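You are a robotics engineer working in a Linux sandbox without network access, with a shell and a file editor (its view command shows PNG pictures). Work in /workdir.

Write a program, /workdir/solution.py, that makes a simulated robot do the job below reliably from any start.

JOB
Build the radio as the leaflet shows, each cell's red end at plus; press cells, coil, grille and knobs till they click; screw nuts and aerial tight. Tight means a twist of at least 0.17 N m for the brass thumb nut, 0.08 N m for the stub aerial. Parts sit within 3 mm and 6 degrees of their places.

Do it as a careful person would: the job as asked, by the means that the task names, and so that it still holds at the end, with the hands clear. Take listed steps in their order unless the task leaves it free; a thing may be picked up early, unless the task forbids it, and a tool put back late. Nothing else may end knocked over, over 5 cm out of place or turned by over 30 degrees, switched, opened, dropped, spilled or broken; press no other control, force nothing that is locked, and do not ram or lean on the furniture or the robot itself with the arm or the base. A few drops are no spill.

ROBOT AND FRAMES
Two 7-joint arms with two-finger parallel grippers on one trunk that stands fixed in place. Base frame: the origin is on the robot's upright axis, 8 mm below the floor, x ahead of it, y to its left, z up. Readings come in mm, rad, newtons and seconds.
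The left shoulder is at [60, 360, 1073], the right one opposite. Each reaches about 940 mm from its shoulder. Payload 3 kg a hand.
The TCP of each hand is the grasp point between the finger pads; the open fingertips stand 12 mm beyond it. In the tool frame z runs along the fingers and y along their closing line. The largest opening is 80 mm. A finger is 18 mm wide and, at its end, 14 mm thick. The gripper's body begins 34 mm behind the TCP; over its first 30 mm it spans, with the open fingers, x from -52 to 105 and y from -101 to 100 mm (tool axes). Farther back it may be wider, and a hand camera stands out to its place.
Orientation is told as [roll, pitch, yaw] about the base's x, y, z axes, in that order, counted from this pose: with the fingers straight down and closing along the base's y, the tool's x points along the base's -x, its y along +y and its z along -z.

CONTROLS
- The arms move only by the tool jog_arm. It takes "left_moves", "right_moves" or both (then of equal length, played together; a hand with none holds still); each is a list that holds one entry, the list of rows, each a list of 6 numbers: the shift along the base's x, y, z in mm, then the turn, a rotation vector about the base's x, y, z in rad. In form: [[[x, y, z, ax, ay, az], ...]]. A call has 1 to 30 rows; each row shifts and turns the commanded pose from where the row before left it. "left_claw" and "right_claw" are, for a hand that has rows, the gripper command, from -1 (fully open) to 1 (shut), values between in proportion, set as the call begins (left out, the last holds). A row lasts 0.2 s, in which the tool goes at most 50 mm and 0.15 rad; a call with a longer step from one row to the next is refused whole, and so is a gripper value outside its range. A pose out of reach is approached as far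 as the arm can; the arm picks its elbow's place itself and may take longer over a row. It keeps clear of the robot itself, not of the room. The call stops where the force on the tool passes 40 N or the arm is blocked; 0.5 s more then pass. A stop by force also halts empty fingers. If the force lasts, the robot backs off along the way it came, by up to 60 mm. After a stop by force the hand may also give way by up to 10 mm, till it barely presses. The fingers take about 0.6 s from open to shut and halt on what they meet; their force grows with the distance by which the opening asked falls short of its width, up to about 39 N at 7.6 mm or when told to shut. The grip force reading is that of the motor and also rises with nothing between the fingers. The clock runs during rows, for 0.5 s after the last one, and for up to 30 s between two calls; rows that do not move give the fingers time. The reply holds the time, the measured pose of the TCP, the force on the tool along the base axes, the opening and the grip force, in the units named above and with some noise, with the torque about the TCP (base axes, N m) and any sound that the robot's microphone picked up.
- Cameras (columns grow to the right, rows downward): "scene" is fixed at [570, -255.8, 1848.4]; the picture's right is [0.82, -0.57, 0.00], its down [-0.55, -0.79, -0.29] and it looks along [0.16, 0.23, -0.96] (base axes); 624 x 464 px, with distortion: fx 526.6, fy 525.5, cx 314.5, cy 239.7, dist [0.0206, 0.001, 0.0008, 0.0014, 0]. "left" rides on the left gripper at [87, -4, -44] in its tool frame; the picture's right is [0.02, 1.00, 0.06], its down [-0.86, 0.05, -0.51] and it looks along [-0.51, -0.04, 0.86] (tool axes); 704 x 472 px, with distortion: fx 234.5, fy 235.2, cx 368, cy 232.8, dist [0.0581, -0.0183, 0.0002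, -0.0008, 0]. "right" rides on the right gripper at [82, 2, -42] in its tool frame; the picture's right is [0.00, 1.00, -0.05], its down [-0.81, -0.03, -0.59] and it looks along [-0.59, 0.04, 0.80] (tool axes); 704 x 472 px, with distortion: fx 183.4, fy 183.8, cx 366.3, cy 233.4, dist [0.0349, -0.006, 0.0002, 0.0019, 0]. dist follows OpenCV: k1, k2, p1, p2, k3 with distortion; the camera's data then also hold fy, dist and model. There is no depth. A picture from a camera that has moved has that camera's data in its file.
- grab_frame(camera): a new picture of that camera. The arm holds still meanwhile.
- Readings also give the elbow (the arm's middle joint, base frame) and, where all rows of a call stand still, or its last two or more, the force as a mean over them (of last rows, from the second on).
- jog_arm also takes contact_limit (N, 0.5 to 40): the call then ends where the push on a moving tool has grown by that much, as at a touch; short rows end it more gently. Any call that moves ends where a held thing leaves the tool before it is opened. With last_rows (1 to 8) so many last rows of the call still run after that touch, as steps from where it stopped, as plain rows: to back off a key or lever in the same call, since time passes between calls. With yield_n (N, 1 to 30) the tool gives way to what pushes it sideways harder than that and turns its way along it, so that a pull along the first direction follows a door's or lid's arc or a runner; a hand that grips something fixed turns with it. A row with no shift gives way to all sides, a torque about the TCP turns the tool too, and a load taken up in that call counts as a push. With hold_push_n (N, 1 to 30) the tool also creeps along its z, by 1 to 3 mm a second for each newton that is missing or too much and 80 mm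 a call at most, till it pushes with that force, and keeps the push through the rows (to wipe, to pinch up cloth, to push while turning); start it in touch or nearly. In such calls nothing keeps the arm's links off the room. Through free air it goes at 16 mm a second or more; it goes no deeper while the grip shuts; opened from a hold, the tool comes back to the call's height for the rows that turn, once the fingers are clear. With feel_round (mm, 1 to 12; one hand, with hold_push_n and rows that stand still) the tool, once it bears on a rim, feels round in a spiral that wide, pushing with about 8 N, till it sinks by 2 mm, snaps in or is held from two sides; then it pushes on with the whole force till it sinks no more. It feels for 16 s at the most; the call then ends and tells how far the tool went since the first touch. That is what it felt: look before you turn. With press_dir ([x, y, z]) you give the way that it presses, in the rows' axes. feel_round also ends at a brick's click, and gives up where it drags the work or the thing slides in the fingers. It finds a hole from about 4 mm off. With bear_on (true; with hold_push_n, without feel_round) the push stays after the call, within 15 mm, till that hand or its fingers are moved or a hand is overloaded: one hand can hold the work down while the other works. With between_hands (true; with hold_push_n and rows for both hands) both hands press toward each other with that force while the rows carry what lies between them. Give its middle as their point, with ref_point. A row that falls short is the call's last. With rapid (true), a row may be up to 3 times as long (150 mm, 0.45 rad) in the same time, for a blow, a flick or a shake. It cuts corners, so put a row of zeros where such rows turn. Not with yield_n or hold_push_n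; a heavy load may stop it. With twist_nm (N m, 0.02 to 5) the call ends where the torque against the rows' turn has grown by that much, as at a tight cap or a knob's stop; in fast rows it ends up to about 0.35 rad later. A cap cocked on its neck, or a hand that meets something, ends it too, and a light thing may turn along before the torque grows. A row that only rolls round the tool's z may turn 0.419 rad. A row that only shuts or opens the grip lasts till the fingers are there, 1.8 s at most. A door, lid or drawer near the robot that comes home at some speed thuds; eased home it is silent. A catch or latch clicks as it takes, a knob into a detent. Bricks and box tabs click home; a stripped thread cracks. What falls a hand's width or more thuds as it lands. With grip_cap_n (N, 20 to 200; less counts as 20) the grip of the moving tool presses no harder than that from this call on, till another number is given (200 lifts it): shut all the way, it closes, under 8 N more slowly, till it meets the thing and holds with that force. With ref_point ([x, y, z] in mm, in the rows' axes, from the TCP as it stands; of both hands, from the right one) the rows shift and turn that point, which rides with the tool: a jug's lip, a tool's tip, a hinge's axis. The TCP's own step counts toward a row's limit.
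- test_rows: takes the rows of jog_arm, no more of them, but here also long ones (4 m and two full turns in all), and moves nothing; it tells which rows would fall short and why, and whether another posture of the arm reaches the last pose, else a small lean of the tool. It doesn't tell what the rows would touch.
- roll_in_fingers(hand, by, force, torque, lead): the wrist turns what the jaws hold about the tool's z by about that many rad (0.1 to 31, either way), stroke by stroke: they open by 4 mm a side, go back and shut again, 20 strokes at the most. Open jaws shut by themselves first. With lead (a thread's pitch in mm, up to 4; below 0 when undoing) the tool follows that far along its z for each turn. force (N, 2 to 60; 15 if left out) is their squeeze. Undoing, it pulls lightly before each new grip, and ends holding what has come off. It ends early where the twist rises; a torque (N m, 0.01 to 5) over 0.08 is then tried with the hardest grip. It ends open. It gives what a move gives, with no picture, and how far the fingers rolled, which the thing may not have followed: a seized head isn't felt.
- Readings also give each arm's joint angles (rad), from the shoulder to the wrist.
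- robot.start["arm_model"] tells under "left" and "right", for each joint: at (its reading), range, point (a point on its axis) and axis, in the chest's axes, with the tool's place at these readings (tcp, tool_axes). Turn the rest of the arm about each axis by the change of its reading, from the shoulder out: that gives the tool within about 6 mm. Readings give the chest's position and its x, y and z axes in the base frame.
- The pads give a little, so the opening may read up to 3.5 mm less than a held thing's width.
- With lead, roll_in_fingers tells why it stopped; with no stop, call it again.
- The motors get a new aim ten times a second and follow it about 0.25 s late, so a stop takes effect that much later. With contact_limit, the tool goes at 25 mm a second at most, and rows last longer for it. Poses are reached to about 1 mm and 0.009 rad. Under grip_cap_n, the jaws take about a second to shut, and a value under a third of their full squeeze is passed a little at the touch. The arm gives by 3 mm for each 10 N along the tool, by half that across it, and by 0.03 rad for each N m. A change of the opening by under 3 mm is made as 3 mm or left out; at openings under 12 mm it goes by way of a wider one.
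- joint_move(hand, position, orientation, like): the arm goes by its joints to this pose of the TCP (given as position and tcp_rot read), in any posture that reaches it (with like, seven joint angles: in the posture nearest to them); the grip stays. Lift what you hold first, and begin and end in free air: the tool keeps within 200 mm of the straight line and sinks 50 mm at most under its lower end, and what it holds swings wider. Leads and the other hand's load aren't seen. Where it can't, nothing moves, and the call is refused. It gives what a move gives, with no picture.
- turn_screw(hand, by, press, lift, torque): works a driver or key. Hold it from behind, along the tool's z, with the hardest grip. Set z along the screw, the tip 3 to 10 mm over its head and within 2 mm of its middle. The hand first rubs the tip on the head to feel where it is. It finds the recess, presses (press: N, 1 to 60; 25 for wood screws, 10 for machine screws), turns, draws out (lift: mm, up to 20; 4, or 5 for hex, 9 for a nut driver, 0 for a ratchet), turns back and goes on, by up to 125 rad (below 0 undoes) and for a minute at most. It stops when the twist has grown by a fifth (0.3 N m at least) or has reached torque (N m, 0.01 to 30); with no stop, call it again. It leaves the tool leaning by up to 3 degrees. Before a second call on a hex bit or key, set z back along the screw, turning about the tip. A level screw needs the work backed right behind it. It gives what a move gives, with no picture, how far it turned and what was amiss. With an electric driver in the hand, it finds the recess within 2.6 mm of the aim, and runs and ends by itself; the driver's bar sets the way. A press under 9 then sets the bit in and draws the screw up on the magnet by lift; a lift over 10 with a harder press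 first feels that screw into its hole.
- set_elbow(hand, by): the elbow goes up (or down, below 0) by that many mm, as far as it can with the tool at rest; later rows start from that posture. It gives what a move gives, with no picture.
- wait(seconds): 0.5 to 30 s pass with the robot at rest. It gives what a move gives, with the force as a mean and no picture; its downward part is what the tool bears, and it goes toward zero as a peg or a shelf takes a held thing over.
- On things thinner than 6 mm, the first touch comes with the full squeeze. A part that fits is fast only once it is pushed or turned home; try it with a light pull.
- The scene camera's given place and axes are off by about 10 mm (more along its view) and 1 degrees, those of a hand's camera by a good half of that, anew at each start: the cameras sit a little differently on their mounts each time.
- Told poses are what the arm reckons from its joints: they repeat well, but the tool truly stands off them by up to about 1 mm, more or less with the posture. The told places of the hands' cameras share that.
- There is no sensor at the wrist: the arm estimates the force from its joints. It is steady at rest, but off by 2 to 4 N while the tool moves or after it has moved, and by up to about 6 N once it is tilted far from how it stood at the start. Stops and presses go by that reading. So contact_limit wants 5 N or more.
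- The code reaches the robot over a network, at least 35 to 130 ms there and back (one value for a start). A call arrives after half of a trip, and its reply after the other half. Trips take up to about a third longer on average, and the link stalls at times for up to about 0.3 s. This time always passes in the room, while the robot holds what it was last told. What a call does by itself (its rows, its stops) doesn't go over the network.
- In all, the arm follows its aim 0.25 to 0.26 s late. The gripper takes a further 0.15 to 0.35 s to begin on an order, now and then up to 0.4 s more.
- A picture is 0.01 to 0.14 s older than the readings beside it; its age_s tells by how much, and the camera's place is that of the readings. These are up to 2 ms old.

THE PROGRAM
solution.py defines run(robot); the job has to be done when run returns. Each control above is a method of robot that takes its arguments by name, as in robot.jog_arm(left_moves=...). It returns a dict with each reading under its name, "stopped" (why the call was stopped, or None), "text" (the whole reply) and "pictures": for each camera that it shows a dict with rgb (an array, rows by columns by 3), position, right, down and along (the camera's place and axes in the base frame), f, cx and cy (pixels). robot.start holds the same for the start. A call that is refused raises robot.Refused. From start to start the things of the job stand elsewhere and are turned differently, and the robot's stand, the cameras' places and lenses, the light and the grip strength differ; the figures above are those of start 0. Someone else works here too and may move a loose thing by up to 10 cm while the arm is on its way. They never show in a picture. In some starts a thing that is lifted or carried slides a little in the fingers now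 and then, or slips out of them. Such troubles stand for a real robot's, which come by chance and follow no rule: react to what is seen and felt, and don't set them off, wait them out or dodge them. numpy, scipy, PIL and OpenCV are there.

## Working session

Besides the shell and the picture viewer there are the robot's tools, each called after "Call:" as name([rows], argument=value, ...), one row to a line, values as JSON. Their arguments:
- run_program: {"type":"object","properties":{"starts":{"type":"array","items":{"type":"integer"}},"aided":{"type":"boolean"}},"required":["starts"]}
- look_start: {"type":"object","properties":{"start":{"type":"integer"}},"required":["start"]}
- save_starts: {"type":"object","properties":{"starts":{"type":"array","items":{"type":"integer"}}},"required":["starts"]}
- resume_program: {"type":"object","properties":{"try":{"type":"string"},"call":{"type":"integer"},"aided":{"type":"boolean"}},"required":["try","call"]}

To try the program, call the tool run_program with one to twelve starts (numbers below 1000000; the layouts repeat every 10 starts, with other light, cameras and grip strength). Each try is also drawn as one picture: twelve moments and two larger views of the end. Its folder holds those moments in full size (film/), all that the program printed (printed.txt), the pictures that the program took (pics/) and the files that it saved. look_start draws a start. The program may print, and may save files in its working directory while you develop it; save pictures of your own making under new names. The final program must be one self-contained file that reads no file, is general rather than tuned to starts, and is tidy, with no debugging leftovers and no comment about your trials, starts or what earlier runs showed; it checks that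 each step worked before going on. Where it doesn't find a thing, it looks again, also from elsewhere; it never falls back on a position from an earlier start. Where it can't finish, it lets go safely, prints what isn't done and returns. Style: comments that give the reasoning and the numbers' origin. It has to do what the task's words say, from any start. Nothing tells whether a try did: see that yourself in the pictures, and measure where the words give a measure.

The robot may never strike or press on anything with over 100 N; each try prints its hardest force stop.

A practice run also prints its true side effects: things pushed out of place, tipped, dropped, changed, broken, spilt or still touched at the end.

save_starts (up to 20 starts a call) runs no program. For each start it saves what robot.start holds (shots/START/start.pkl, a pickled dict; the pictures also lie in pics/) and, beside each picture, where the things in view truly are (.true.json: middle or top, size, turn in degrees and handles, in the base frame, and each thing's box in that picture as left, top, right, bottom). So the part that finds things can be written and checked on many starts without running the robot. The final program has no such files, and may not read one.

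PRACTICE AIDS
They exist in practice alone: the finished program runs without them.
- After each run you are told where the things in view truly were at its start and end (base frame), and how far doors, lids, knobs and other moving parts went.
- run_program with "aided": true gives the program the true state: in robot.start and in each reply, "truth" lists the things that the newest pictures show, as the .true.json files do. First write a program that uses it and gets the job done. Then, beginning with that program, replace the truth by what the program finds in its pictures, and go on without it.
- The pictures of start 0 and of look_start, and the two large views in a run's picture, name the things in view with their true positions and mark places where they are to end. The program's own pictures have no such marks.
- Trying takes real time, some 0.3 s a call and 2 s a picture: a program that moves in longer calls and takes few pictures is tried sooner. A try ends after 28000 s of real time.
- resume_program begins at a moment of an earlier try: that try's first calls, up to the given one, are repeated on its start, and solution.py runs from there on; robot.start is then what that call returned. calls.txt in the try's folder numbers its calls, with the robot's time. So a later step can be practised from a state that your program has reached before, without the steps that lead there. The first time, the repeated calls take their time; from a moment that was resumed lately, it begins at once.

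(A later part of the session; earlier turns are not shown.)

```bash
cd /workdir && ls && wc -l src/* && ls runs | tail -20
```

```text
__pycache__
ba0.py
build.sh
cal008.pkl
cal1.py
cal20020.pkl
chk.py
col008.pkl
col022.pkl
col1.py
col2.py
col3.py
col4.py
det1.py
det2.py
det3.py
det4.py
devlib.py
devrun.py
ed.py
eng.py
ex1.py
ex2.py
ex3.py
ex4.py
ex5.py
ex6.py
ex7.py
ex8.py
ex_base.py
f.sh
find1.py
find2.py
find_base.pkl
finds.py
flip0.py
flip1.py
flip2.py
flip3.py
geo1.py
geo2.py
geo3.py
geo4.py
glance1.py
lay.py
lay2.py
margins.py
mc1.py
met1.py
mont.py
multi.py
pics
plan_view.py
planv.py
qstat.py
res.sh
runs
seat1.py
shift1.py
shots
show.py
slips.py
solution.py
src
src_023
src_028
src_ctx3
src_ctx4
src_ctx5
src_ctx6
src_ctx7
src_ctx8
stable1.py
start0
stray1.py
t.py
t2.py
t3.py
tum1.py
tum2.py
tumcache.pkl
v
   218 src/p1_geom.py
   109 src/p2_models.py
   513 src/p3_vision.py
   198 src/p4_motion.py
   258 src/p5_bench.py
   500 src/p6_hands.py
   292 src/p7_job.py
   284 src/p8_build.py
  2372 total
034_start1303
034_start1304
034_start1305
034_start1306
034_start1308
035_start1305
036_start1301
037_start1308
038_start1400
038_start1401
038_start1402
038_start1403
038_start1404
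038_start1405
038_start1406
038_start1407
038_start1408
038_start1409
039_start1405
040_start1405
```

```bash
cd /workdir && cat src/p8_build.py
```

```text
# ---------------------------------------------------------------- building

# A part that doesn't go in is lifted and tried again a little aside, since rubbing it round
# would drag the light radio along. The tightest holes leave about 0.7 mm of play.
ASIDE = [np.zeros(3)] * 2 + [radius * np.array([np.cos(angle), np.sin(angle), 0])
                             for radius in (0.9, 1.8) for angle in np.arange(5) * 0.8 * np.pi + radius]
PITCH = 1.0  # of both threads
# What counts as tight (N m), and the twist asked for: well over that, as the arm only estimates it.
TWISTS = {"nut": (0.17, 0.3), "aerial": (0.08, 0.13)}
ATTEMPTS = 12


class Builder(Workshop):
    """Builds the radio, step by step."""

    # ---- taking up a part

    def seating(self, step, grip, cloud):
        """The best of the part's equal poses in its seat for this grip, and its cost."""
        lift = 0 if step.finish == "screw" else step.rests
        return cheapest([step.seat @ flat(0, 0, 0, turn) for turn in seat_turns(step.kind)], lambda seat: self.cost(
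            grip.hand, raised(self.back.pose @ seat @ grip.local, lift), grip.width + 2, cloud))

    def plan(self, step, thing):
        """The best grip that serves both to take and to fit the part, its cost, and all that serve to fit it."""
        cloud, options = self.bench.cloud(thing), []
        for hand in SIDE:
            grips = grips_for(hand, GRIPS[step.kind])
            # A round part can be seated with any heading, whichever it was taken with.
            seats = [self.seating(step, grip, cloud)[1] for grip in (grips[:1] if thing.outline.is_round else grips)]
            options += [(grip, cost) for grip, cost in zip(grips, itertools.cycle(seats)) if cost < np.inf]
        best, cost = cheapest(options, lambda option: option[1] + self.taking_cost(option[0], thing.pose, cloud))
        # A part with hardly room for the fingers beside it is better moved first.
        return best[0] if best and cost - best[1] < 8 else None, cost, [grip for grip, _ in options]

    def choose(self, step):
        """A part for this step and a grip, after bringing the part to where it can be taken."""
        for _ in range(6):
            parts = self.bench.loose(step.kind)
            if not parts:
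                raise Trouble(f"the {step.kind} isn't to be seen")
            # Whatever has fallen is stood on the bench first, since it may lie in the way.
            fallen = [thing for thing in self.bench.things[1:] if not thing.fitted and self.bench.is_tumbled(thing)]
            if fallen:
                self.shift(fallen[0], self.serving_grips(fallen[0], self.back.pose))
                continue
            thing, grip, _, later = min(((thing, *self.plan(step, thing)) for thing in parts), key=lambda plan: plan[2])
            if grip:
                return thing, grip
            if not later or step.kind == "front" and self.reach_cost(self.back.pose, 0) == np.inf:
                self.place_radio()
            elif step.kind == "front":
                self.draw_front(thing, later)
            else:
                self.shift(thing, later)
        raise Trouble(f"the {step.kind} can't be taken where it lies")

    def check_inside(self, hand):
        """Before the radio is shut, checks that the parts that merely lie in it are still in their places."""
        views = [self.look_from(hand, tool_pose(self.back.place + UP * 150, bearing(hand, self.back.place) + turn))
                 for turn in (-0.7, 0.7)]
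        self.measure_radio(views, 5)
        for thing in [thing for thing in self.bench.things if thing.fitted and not thing.fitted.finish]:
            seat = thing.local
            if not self.measure_seated(views, thing, seat, 0) or self.height_over(thing, seat) > 2.5:
                self.lose(thing)
            thing.local = seat

    def lose(self, thing):
        if thing.fitted:
            self.todo.insert(0, thing.fitted)
        super().lose(thing)

    def grip_in_place(self, thing, pose):
        cloud = self.bench.cloud(thing)
        grip, _ = cheapest(fitting_grips(thing.kind), lambda grip: self.cost(grip.hand, pose @ grip.local, grip.width, cloud))
        if not grip:
            raise Trouble(f"no hand reaches the {thing.kind} in its place")
        return grip

    def already_in(self, step):
        """A part that rests in this step's guides, as after a slip right over them, and a grip for it."""
        for thing, turn in itertools.product(self.bench.loose(step.kind), seat_turns(step.kind)):
            off = inv(self.back.pose @ step.seat @ flat(0, 0, 0, turn)) @ thing.pose
            askew = tilt_of(off) if thing.outline.is_round else length(turn_between(np.eye(4), off))
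            # So far down a stud, a part is on the thread however it looks, and can't be lifted off.
            slack = 3 if step.finish == "screw" else 1
            if length(off[:2, 3]) < 2 * slack and off[2, 3] < step.rests + 2 and askew < 0.07 * slack:
                seat = step.seat @ flat(0, 0, 0, turn)
                pose = raised(self.back.pose @ seat, max(0, off[2, 3]))
                grip = self.grip_in_place(thing, pose)
                thing.put(pose, self.on_radio)
                return thing, grip, seat
        return None

    # ---- putting it in

    def height_over(self, thing, seat):
        return thing.place[2] - (self.back.pose @ seat)[2, 3]

    def insert(self, step, thing, hand, seat):
        """Lowers the held part until it rests in its guides."""
        arms = self.arms
        for aside in ASIDE:
            self.travel(hand, raised(self.back.pose @ seat @ inv(thing.local), step.entry + slide_of(step.kind)))
            view = self.bench.look(hand)
            self.check_hold(hand, view)
            if step.kind != "front":  # that hides the radio, which was measured just before
                self.measure_radio([view], 4)
            goal = frame(aside + UP * (step.entry + 2.5)) @ self.back.pose @ seat @ inv(thing.local)
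            self.go(hand, goal, step=6)
            arms.settle(hand, goal)
            self.lower(hand, step.entry - step.rests + 4)
            self.push(hand, 6)
            if step.finish == "screw":
                # Turned back a little under a push, a thread's mouth settles onto the stud.
                turns = [arms.aim[hand] @ frame(turn=(0, 0, -angle)) for angle in (0.13, 0.26, 0.39, 0.26, 0.13, 0, 0, 0)]
                arms.jog(hand, turns, hold_push_n=9, press_dir=[0, 0, -1])
            # Heights are known to about 1 mm, and a part that has missed its guides stands 4 mm higher.
            if self.height_over(thing, seat) < step.rests + 2.3 and not self.has_slipped(hand):
                return
            self.go(hand, raised(arms.aim[hand], step.entry + 6 - min(self.height_over(thing, seat), step.entry)), step=6)
        raise Trouble(f"the {step.kind} doesn't go into its place")

    def press(self, thing, hand):
        """Presses the part with the shut fingertips, ever harder, until it is heard to snap home."""
        arms, top = self.arms, thing.outline.middle[2] + thing.outline.height / 2
        above = tool_pose(thing.place + UP * (top + TIP + 6), heading_of(arms.aim[hand]))
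        self.go(hand, raised(arms.aim[hand], above[2, 3] - arms.aim[hand][2, 3]), above, step=10)
        if not arms.snaps:
            arms.set_opening(hand, 0)
            self.lower(hand, 20)
        # Push fits take 5 to about 25 N. The force reading may be 4 N off, so the last steps go on
        # past the control's 30 N by the arm's give, about 2.5 N each.
        for force in (12, 18, 24, 30, None, None):
            if not arms.snaps and force:
                self.push(hand, force, rows=8)
            elif not arms.snaps:
                self.push(hand, 30, rows=3)
                arms.jog(hand, [raised(arms.aim[hand], -3)] * 3)
        if not arms.snaps:
            raise Trouble(f"the {thing.kind} doesn't click")

    def press_again(self):
        """After a pop, presses the parts that can have sprung loose, till as many have clicked."""
        for thing in [thing for thing in self.bench.things if thing.fitted and thing.fitted.finish == "press"]:
            if self.arms.pops > 0 and thing.place[2] > self.cover.place[2] + 10:
                grip, seat = self.grip_in_place(thing, thing.pose), thing.local
                self.approach(thing, grip)
                self.arms.snaps = 0
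                with contextlib.suppress(Trouble):
                    self.press(thing, grip.hand)
                self.arms.pops -= self.arms.snaps
                self.rise(grip.hand, 65)
                thing.local = seat
        self.arms.pops = 0

    def screw(self, thing, hand, seat, grip):
        """Turns the part down its thread until it is tight."""
        arms, (tight, twist) = self.arms, TWISTS[thing.kind]
        heading, before = heading_of(arms.aim[hand]), self.height_over(thing, seat)
        self.held[hand] = None
        thing.put(thing.pose, self.on_radio)
        # Under a light squeeze the pads slide round the thin aerial before the twist is felt, so it grows each time.
        for squeeze in range(22, 60, 5):
            # The hand follows the pitch blindly, so it is given no more turns than leave the fingertips free.
            turns = np.clip(self.height_over(thing, seat) / PITCH + 1, 1.5, 3)
            stop = arms.roll(hand, by=float(2 * np.pi * turns), lead=PITCH, force=squeeze, torque=twist)
            self.go(hand, tool_pose(arms.aim[hand][:3, 3], heading))
            view = self.bench.look(hand)
            self.measure_radio([view], 3)
            if not self.measure_seated([view], thing, seat, max(0, self.height_over(thing, seat) - turns * PITCH / 2)):
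                self.lose(thing)
            height = self.height_over(thing, seat)
            reached = re.search(r"at about ([\d.]+) N m", stop)
            if height < 2 and ("torque asked" in stop or reached and float(reached[1]) > 1.3 * tight):
                return
            if height > 2 and height > before - 0.7:
                raise Trouble(f"the {thing.kind} doesn't run down its thread")
            before = height
            goal = tool_pose(thing.place + UP * grip.local[2, 3], heading)
            self.go(hand, goal)
            arms.settle(hand, goal)
        raise Trouble(f"the {thing.kind} doesn't get tight")

    def measure_seated(self, views, thing, seat, height):
        """Measures how high a part stands in its seat, beginning at height. Returns whether it is there."""
        tip = 1e-6 if thing.outline.is_round else 0.01
        pose, support = fit_model(views, thing.solids, raised(self.back.pose @ seat, height), (0, 0, 4),
                                  (0.5, 0.5, 4, tip), thing)
        there = support > 0.35 * self.bench.strictness[thing.kind]
        if there:
            thing.put(pose, self.on_radio)
        return there

    def bring(self, step):
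        """Takes a part for this step and lowers it into its guides."""
        thing, grip = self.choose(step)
        if step.kind == "front":
            self.check_inside(grip.hand)
        seat, _ = self.seating(step, grip, self.bench.cloud(thing))
        if seat is None:
            raise Trouble(f"the hand doesn't reach the place of the {step.kind}")
        self.take(thing, grip)
        self.arms.snaps = 0
        self.insert(step, thing, grip.hand, seat)
        if step.finish != "screw":
            self.release(grip.hand, 4 if step.kind == "cell" else 6, self.on_radio)  # the cells lie close together
        return thing, grip, seat

    def fit(self, step):
        found = self.already_in(step)
        thing, grip, seat = found or self.bring(step)
        hand = grip.hand
        if found:
            (self.take if step.finish == "screw" else self.approach)(thing, grip)
        if step.finish == "screw":
            self.screw(thing, hand, seat, grip)
        elif step.finish == "press":
            self.press(thing, hand)
        self.rise(hand, 65)
        if not step.finish and (not self.measure_seated([self.bench.look(hand)], thing, seat, 0)
                                or self.height_over(thing, seat) > 2.5):
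            self.lose(thing)
        thing.put(self.back.pose @ seat, self.on_radio)
        thing.fitted, self.arms.snaps = step, 0

    # ---- the whole job

    def let_go(self):
        """Puts down what the hands hold and lifts them clear."""
        for hand in SIDE:
            if self.held[hand] and not self.has_slipped(hand):
                with contextlib.suppress(Trouble):
                    self.put_back(hand)
            thing = self.held[hand]
            if thing:
                if not self.has_slipped(hand):  # it is left on whatever lies under it
                    depth = heights_of(thing.kind, thing.pose).min() - self.bench.level + 2
                    self.arms.move(hand, raised(self.arms.aim[hand], -depth), step=4, contact_limit=6)
                self.release(hand, PLAY)
                # The hand runs on by some 45 mm before a slip is noticed.
                self.bench.strike_off(thing, 45 * unit(self.home.get(thing.kind, thing.pose)[:3, 3] - thing.place))
            if self.arms.aim[hand][2, 3] < self.bench.level + 130:
                if self.arms.state[hand + "_grip_force"] > 10:
                    self.arms.set_opening(hand, self.arms.opening(hand) + 6)
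                lift = self.bench.level + 130 - self.arms.aim[hand][2, 3]
                self.arms.move(hand, within_reach(hand, raised(self.arms.aim[hand], lift), FULL_STRETCH), step=20)

    def attempt(self, action):
        """Tries an action several times, clearing up and looking again in between."""
        for round_ in range(ATTEMPTS):
            try:
                if round_:
                    self.let_go()
                if round_ and self.bench.things:
                    self.take_stock(round_ - 1)
                return action(round_)
            except (Trouble, self.arms.robot.Refused) as trouble:
                print(f"Trying again: {trouble}.")
        raise Trouble("no attempt worked")

    def set_up(self):
        self.attempt(self.survey)
        self.attempt(lambda _: self.place_radio())

    def build(self):
        self.set_up()
        while self.todo:
            self.attempt(lambda _: self.fit(self.todo[0]))
            self.todo.pop(0)
            self.attempt(lambda _: self.press_again())


def run(robot):
    builder = Builder(robot)
    for part in (builder.build, builder.let_go, lambda: [builder.park(hand) for hand in SIDE]):
        try:
            part()
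        except (Trouble, robot.Refused) as trouble:
            print(f"Given up: {trouble}.")
    print("Not fitted: " + ", ".join(step.kind for step in builder.todo) if builder.todo else "The radio is built.")
```

```bash
cd /workdir && cat src/p7_job.py
```

```text
# ---------------------------------------------------------------- setting up the bench

# (place, lean) for the left hand; the right mirrors it.
OVERVIEW = (((600, 285, 970), -0.25), ((770, 270, 980), 0), ((620, 40, 1000), 0))
# What one overview doesn't show is looked for from other places: (shift, heading).
OTHER_PLACES = (((0, 0, 0), 0.0), ((-30, -70, -50), 0.5), ((30, 60, -60), -0.5))
LID = RIM + FACE + 0.6  # the front shell's face over the back shell's underside
# The leaflet's steps: the part and its seat in the back shell; the heights over that seat, felt
# by touch, at which it first meets its guides and at which it rests in them; what makes it fast.
Step = collections.namedtuple("Step", "kind seat entry rests finish")
STEPS = (
    [Step("coil", flat(*COIL_AT, 19.6), 10, 1.5, "press")]
    + [Step("cell", flat(CELL_X, y, 20.7), 13, 6.6, "press") for y in CELL_ROWS]
    + [Step("choke", flat(*CHOKE_AT, 4.3), 7, 0, None), Step("speaker", flat(*SPEAKER_AT, 12), 5, 0, None)]
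    + [Step(kind, flat(*SHAFTS[kind], 7.5), 8, 0, None) for kind in ("green board", "blue board")]
    + [Step("front", flat(0, 0, RIM + 0.6), 42, 0, None)]
    + [Step("nut", flat(*post, LID + 0.3), 13, 7, "screw") for post in POSTS]
    + [Step("grille", flat(*SPEAKER_AT, LID - 2.5), 4, 1.2, "press")]
    + [Step(knob, flat(*SHAFTS[board], LID + 1.5), 13, 1.2, "press")
       for knob, board in (("red knob", "blue board"), ("white knob", "green board"))]
    + [Step("aerial", flat(*AERIAL_AT, LID + 2), 8, 3, "screw")]
)
# The fingers pinch the back shell's wall at one of these places to draw it along.
WALL_GRIPS = ([((x, y, 20.5), LENGTHWISE, 3.6) for x in (-70, -40, -10, 20, 45, 75) for y in (-68.2, 68.2)]
              + [((x, 0, 20.5), CROSSWISE, 3.6) for x in (-118.2, 118.2)])


def seat_turns(kind):
    """The turns about its upright that leave a part as it was."""
    return ALL_ROUND if OUTLINES[kind].is_round else LENGTHWISE if kind in ("coil", "choke") else (0,)


def between(start, end, count):
    """Level poses from start to end."""
    turn = wrap(yaw_of(end) - yaw_of(start))
    return [flat(*(start[:3, 3] + share * (end[:3, 3] - start[:3, 3])), yaw_of(start) + share * turn)
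            for share in np.linspace(0, 1, count)]


class Workshop(Hands):
    """Finds the kit and brings the two shells within reach."""

    def __init__(self, robot):
        super().__init__(robot)
        self.todo = list(STEPS)

    @property
    def back(self):
        return self.bench.things[0]

    @property
    def cover(self):
        """The shell by which the radio shows."""
        return next((thing for thing in self.bench.things if thing.kind == "front" and thing.fitted), self.back)

    def on_radio(self):
        return self.back.pose

    def take(self, thing, grip):
        """A part that has fallen into the radio may be wedged there, and mustn't bring the radio along."""
        inside = not thing.carrier and thing.kind != "front" and gap("back", self.back.pose, thing.place[None])[0] < 0
        super().take(thing, grip)
        if not inside:
            return
        arms, hand = self.arms, grip.hand
        start, load = arms.aim[hand], arms.load(hand)
        self.go(hand, raised(start, 25), step=4)
        pose, support = self.fit_cover([self.bench.look(hand)], self.cover.pose, 12)
        if support > 0.6:  # shutting, the fingers may have pushed it a little
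            self.back.put(pose @ inv(self.cover.pose) @ self.back.pose)
        elif arms.load(hand) > load + 2.5:  # it weighs some 4 N
            arms.move(hand, start, step=3, contact_limit=10)
            self.release(hand, grip.play)
            self.misses.append(start)
            raise Trouble(f"the radio comes along with the {thing.kind}")

    # ---- getting to know the bench

    def overview(self, round_):
        shift, heading = OTHER_PLACES[round_ % len(OTHER_PLACES)]
        return {hand: [self.look_from(hand, tool_pose(np.add(place, shift) * (1, side, 1), heading * side, lean))
                       for place, lean in OVERVIEW] for hand, side in SIDE.items()}

    def survey(self, round_):
        """Finds the back shell, calibrates both cameras on it, and then finds the other parts."""
        bench, views = self.bench, self.overview(round_)
        for hand in SIDE:
            bench.learn_colour(views[hand])
        every = views["left"] + views["right"]
        shells = dict.fromkeys(SIDE, self.find_shell(every, "back", 0))
        for hand in ("right", "left"):
            shells[hand], close = self.learn_lens(hand, views[hand][-1], shells["right"])
        # The arms' readings differ by about 1 mm; the shell gives them a common frame.
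        middle = (shells["left"][:3, 3] + shells["right"][:3, 3]) / 2
        if length(shells["left"][:3, 3] - middle) > 3:
            raise Trouble("the two hands see the back shell in different places")
        shell = flat(*middle, yaw_of(shells["left"]))
        self.todo = [self.towards_plus(step, close, shells["left"]) for step in self.todo]
        for hand in SIDE:
            self.arms.rebase(hand, shells[hand][:3, 3] - middle, views[hand])
        bench.level, bench.things = middle[2], [Thing("back", shell)]
        bench.review(every)
        bench.map_ground(every)
        if bench.missing():
            self.take_stock(1)

    def find_shell(self, views, kind, height):
        """The pose of a shell that stands this high over the bench."""
        poses = Ground(views, *WORK_AREA, self.bench.level + height, 8).likely_poses(kind, 1)
        if not poses:
            raise Trouble(f"the {kind} shell isn't to be seen")
        return poses[0]

    def learn_lens(self, hand, overview, shell):
        """Calibrates a hand's camera on the back shell. Returns the shell's pose and the views."""
        views, lens = [overview] + self.look_round(hand, shell[:3, 3]), self.arms.lenses[hand]
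        for _ in range(3):
            mount, shell, support = calibrate(views, shell)
            lens.mount = lens.mount @ mount
        if support < 0.6:  # a true fit finds about 0.8 of the edges
            lens.mount = np.eye(4)
            raise Trouble(f"the {hand} camera's pictures of the back shell don't agree")
        return shell, views

    @staticmethod
    def towards_plus(step, views, shell):
        """Turns a cell's seat so that its red end lies at the label's plus, which stands on red."""
        if step.kind != "cell":
            return step
        field = np.array([(x, y, FLOOR - step.seat[2, 3]) for x in range(3, 15) for y in range(-6, 7)])
        seats = [step.seat @ flat(0, 0, 0, turn) for turn in LENGTHWISE]
        reds = [sum(shows(view.paints_at(apply(shell @ seat, field)), "red").sum() for view in views)
                for seat in seats]
        return step._replace(seat=seats[int(np.argmax(reds))])

    def take_stock(self, round_):
        """Looks over the whole bench again, after something wasn't as expected."""
        bench, views = self.bench, sum(self.overview(round_).values(), [])
        if "front" not in bench.missing():  # else it may have fallen onto the radio and hide it
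            self.find_radio(views)
        # From afar, a part on its side can pass for an upright one, so each find is looked at closely.
        finds = bench.review(views)
        for thing in finds:
            bench.things.remove(thing)
        for kind in bench.missing():
            places = [np.r_[thing.place[:2], bench.level] for thing in finds if thing.kind == kind]
            places += [bench.last_seen[kind]] if kind in bench.last_seen else []
            self.find_at(kind, itertools.chain(places, bench.stray_patches(views, kind, 2)))
        bench.map_ground(views)

    def find_radio(self, views):
        """Measures the radio from afar: where it was, or where its colour shows, if that fits better."""
        cover = self.cover
        pose = self.find_shell(views, cover.kind, cover.place[2] - self.bench.level)
        # Nobody turns it half round, so of its two ways the one nearer the last is taken.
        yaw = yaw_of(cover.pose) + wrap(yaw_of(pose) - yaw_of(cover.pose), np.pi)
        pose, support = self.fit_cover(views, flat(*pose[:2, 3], cover.place[2], yaw), 12)
        if support > self.fit_cover(views, cover.pose, 6)[1] + 0.03:
            self.back.put(pose @ inv(cover.pose) @ self.back.pose)
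        self.measure_radio(views, 6)
        self.bench.found_again(self.back)

    def fit_cover(self, views, pose, reach):
        """Fits the shell that is on top. Returns its pose and the share of its edges that show."""
        cover = self.cover
        pose, support = fit_model(self.bench.furnish(views), cover.solids, pose, (reach, reach, 0, reach / 150),
                                  (reach, reach, 0.5, reach / 150), cover)
        # A scuffed bench has edges everywhere, but its colour shows on a fifth of a shell at most.
        skin = apply(pose, skin_of(cover.kind)[::7])
        bare = np.hstack([shows(view.paints_at(skin[view.sees(skin, cover)]), "bench") for view in views])
        return pose, support if bare.sum() < 0.4 * len(bare) else 0

    def measure_radio(self, views, reach):
        pose, support = self.fit_cover(views, self.cover.pose, reach)
        if support < 0.45 * self.bench.strictness["back"]:
            self.bench.last_seen.setdefault("back", self.back.place)
            raise Trouble("the radio isn't where it was")
        self.back.put(pose @ inv(self.cover.pose) @ self.back.pose)

    # ---- bringing the shells within reach

    def in_the_way(self, shell, goal):
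        """The loose things that the shell would sweep on its way to goal."""
        sweep = between(shell.pose, goal, 6)[1:]
        loose = [thing for thing in self.bench.things if thing is not shell and not thing.carrier]
        return [thing for thing in loose if length(thing.place - goal[:3, 3]) < 500 and
                min(gap(shell.kind, pose, footprint(thing.kind, thing.pose)).min() for pose in sweep) <
                min(12, gap(shell.kind, shell.pose, footprint(thing.kind, thing.pose)).min() - 1)]

    def clear_the_way(self, shell, goals, cost, grips):
        """Picks the best goal for a shell and moves small parts out of its way.

        Returns the goal and the best of grips(goal) to draw the shell there.
        """
        def total(goal):
            if cost(goal) == np.inf or self.bench.bare_round(footprint(shell.kind, goal)).min() < 10:
                return np.inf
            things = self.in_the_way(shell, goal)
            return (cost(goal) + length(goal[:3, 3] - shell.place) / 150
                    + sum(np.inf if thing.outline.radius > 100 else 1.5 for thing in things))

        totals = [total(goal) for goal in goals]
        for goal in [goals[i] for i in np.argsort(totals) if totals[i] < np.inf]:
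            if np.array_equal(goal, shell.pose):
                return goal, None
            things = self.in_the_way(shell, goal)
            grip = self.sliding_grip(shell, goal, grips(goal), things)
            if grip:
                # The hand needs its way free as well; a speaker's outline is about as wide as the fingers.
                sweep = [entry for pose in between(shell.pose, goal, 6)
                         for entry in ((shell.kind, pose), ("speaker", pose @ grip.local))]
                for thing in things:
                    self.shift(thing, self.serving_grips(thing, goal if shell is self.back else self.back.pose), sweep)
                grip = self.sliding_grip(shell, goal, grips(goal), [])
            if grip:
                return goal, grip
        raise Trouble(f"the {shell.kind} shell can't be drawn within reach")

    def serving_grips(self, thing, radio):
        """The grips that reach the next place of such a part, with the radio at this pose."""
        seat = next(step.seat for step in self.todo if step.kind == thing.kind)
        seats, grips = [radio @ seat @ flat(0, 0, 0, turn) for turn in seat_turns(thing.kind)], fitting_grips(thing.kind)
        return [grip for grip in grips if any(in_reach(grip.hand, seat @ grip.local) for seat in seats)] or grips

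    def reach_cost(self, radio, spare=10):
        """Counts the places that only the hand on the far side from their part reaches, with some mm to spare."""
        cost = 0
        for step in self.todo:
            tool = tool_pose(apply(radio @ step.seat, GRIPS[step.kind][0][0]), 0)
            hands = [hand for hand in SIDE if stretch_of(hand, tool) < EASY_STRETCH - spare]
            parts = self.bench.loose(step.kind)
            served = any(stretch_of(hand, tool_pose(part.place, 0)) < EASY_STRETCH or part.place[1] * SIDE[hand] > 0
                         for hand in hands for part in parts) or not parts
            cost += np.inf if not hands or step.kind == "front" and not served else 0 if served else 1.5
        return cost

    def place_radio(self):
        """Draws the back shell to where the hands reach all its places with the fingers down."""
        back = self.back
        square = yaw_of(back.pose) - wrap(yaw_of(back.pose) - np.pi / 2, np.pi)
        goals = [back.pose] + [flat(x, y, back.place[2], yaw) for x in range(590, 730, 12)
                               for y in range(-90, 91, 15) for yaw in (yaw_of(back.pose), square)]
        grips = [grip for hand in SIDE for grip in grips_for(hand, WALL_GRIPS)]
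        goal, grip = self.clear_the_way(back, goals, self.reach_cost, lambda _: grips)
        if grip:
            self.pinch(back, grip)
            start, tool = back.pose, self.arms.aim[grip.hand]
            self.go(grip.hand, goal @ inv(start) @ tool, step=10, swing=0.05)
            back.put(goal)
            self.arms.set_opening(grip.hand, PLAY)
            self.go(grip.hand, raised(self.arms.aim[grip.hand], 60))
            self.measure_radio([self.bench.look(grip.hand)], 8)

    def sliding_grip(self, shell, goal, grips, gone):
        """The grip that suits the whole way. Drawn from beside its middle, a shell would swing round."""
        riding = [thing for thing in self.bench.things if thing.fitted and shell is self.back]
        cloud, others = self.bench.cloud(*gone), self.bench.cloud(shell, *riding, *gone)
        way = goal[:3, 3] - shell.place

        def cost(grip):
            lever = abs(np.cross(way, (shell.pose @ grip.local)[:3, 3] - shell.place)[2]) / (length(way) + 10)
            return lever / 12 + self.taking_cost(grip, shell.pose, cloud, FULL_STRETCH) + sum(
                self.taking_cost(grip, pose, others, FULL_STRETCH) for pose in between(shell.pose, goal, 4)[1:])

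        return cheapest(grips, cost)[0]

    def draw_front(self, front, later):
        """Draws the front shell to where one of the later grips reaches it, with the fingertips on its face."""
        def grips(goal):
            # The fingertips bear 30 mm ahead of the middle, so that the shell trails straight.
            ahead = 30 * unit(inv(front.pose)[:3, :3] @ (goal[:3, 3] - front.place))
            ways = [((ahead[0], min(ahead[1], -15), FACE + TIP + 8), ALL_ROUND, 40)]
            return [grip for hand in SIDE for grip in grips_for(hand, ways, (0, 0.3, -0.3, -0.55, -0.8))]

        def cost(goal):
            return 0 if any(in_reach(grip.hand, goal @ grip.local, EASY_STRETCH - 14) for grip in later) else np.inf

        goals = [frame((x, y, 0)) @ front.pose for x in range(-265, 1, 15) for y in range(-90, 151, 20)]
        goal, grip = self.clear_the_way(front, goals, cost, grips)
        hand, arms = grip.hand, self.arms
        self.approach(front, grip)
        self.go(hand, front.pose @ grip.local)
        if not self.lower(hand, 14):
            raise Trouble("the fingertips found no front shell under them")
        start = arms.aim[hand]
        self.go(hand, frame(goal[:3, 3] - front.place) @ start, step=8, hold_push_n=6, press_dir=[0, 0, -1])
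        front.put(frame(np.r_[arms.pose(hand)[:2, 3] - start[:2, 3], 0]) @ front.pose)
        self.go(hand, raised(arms.aim[hand], 90))
        if not self.bench.refit([self.bench.look(hand)], front, 20):
            self.lose(front)
```

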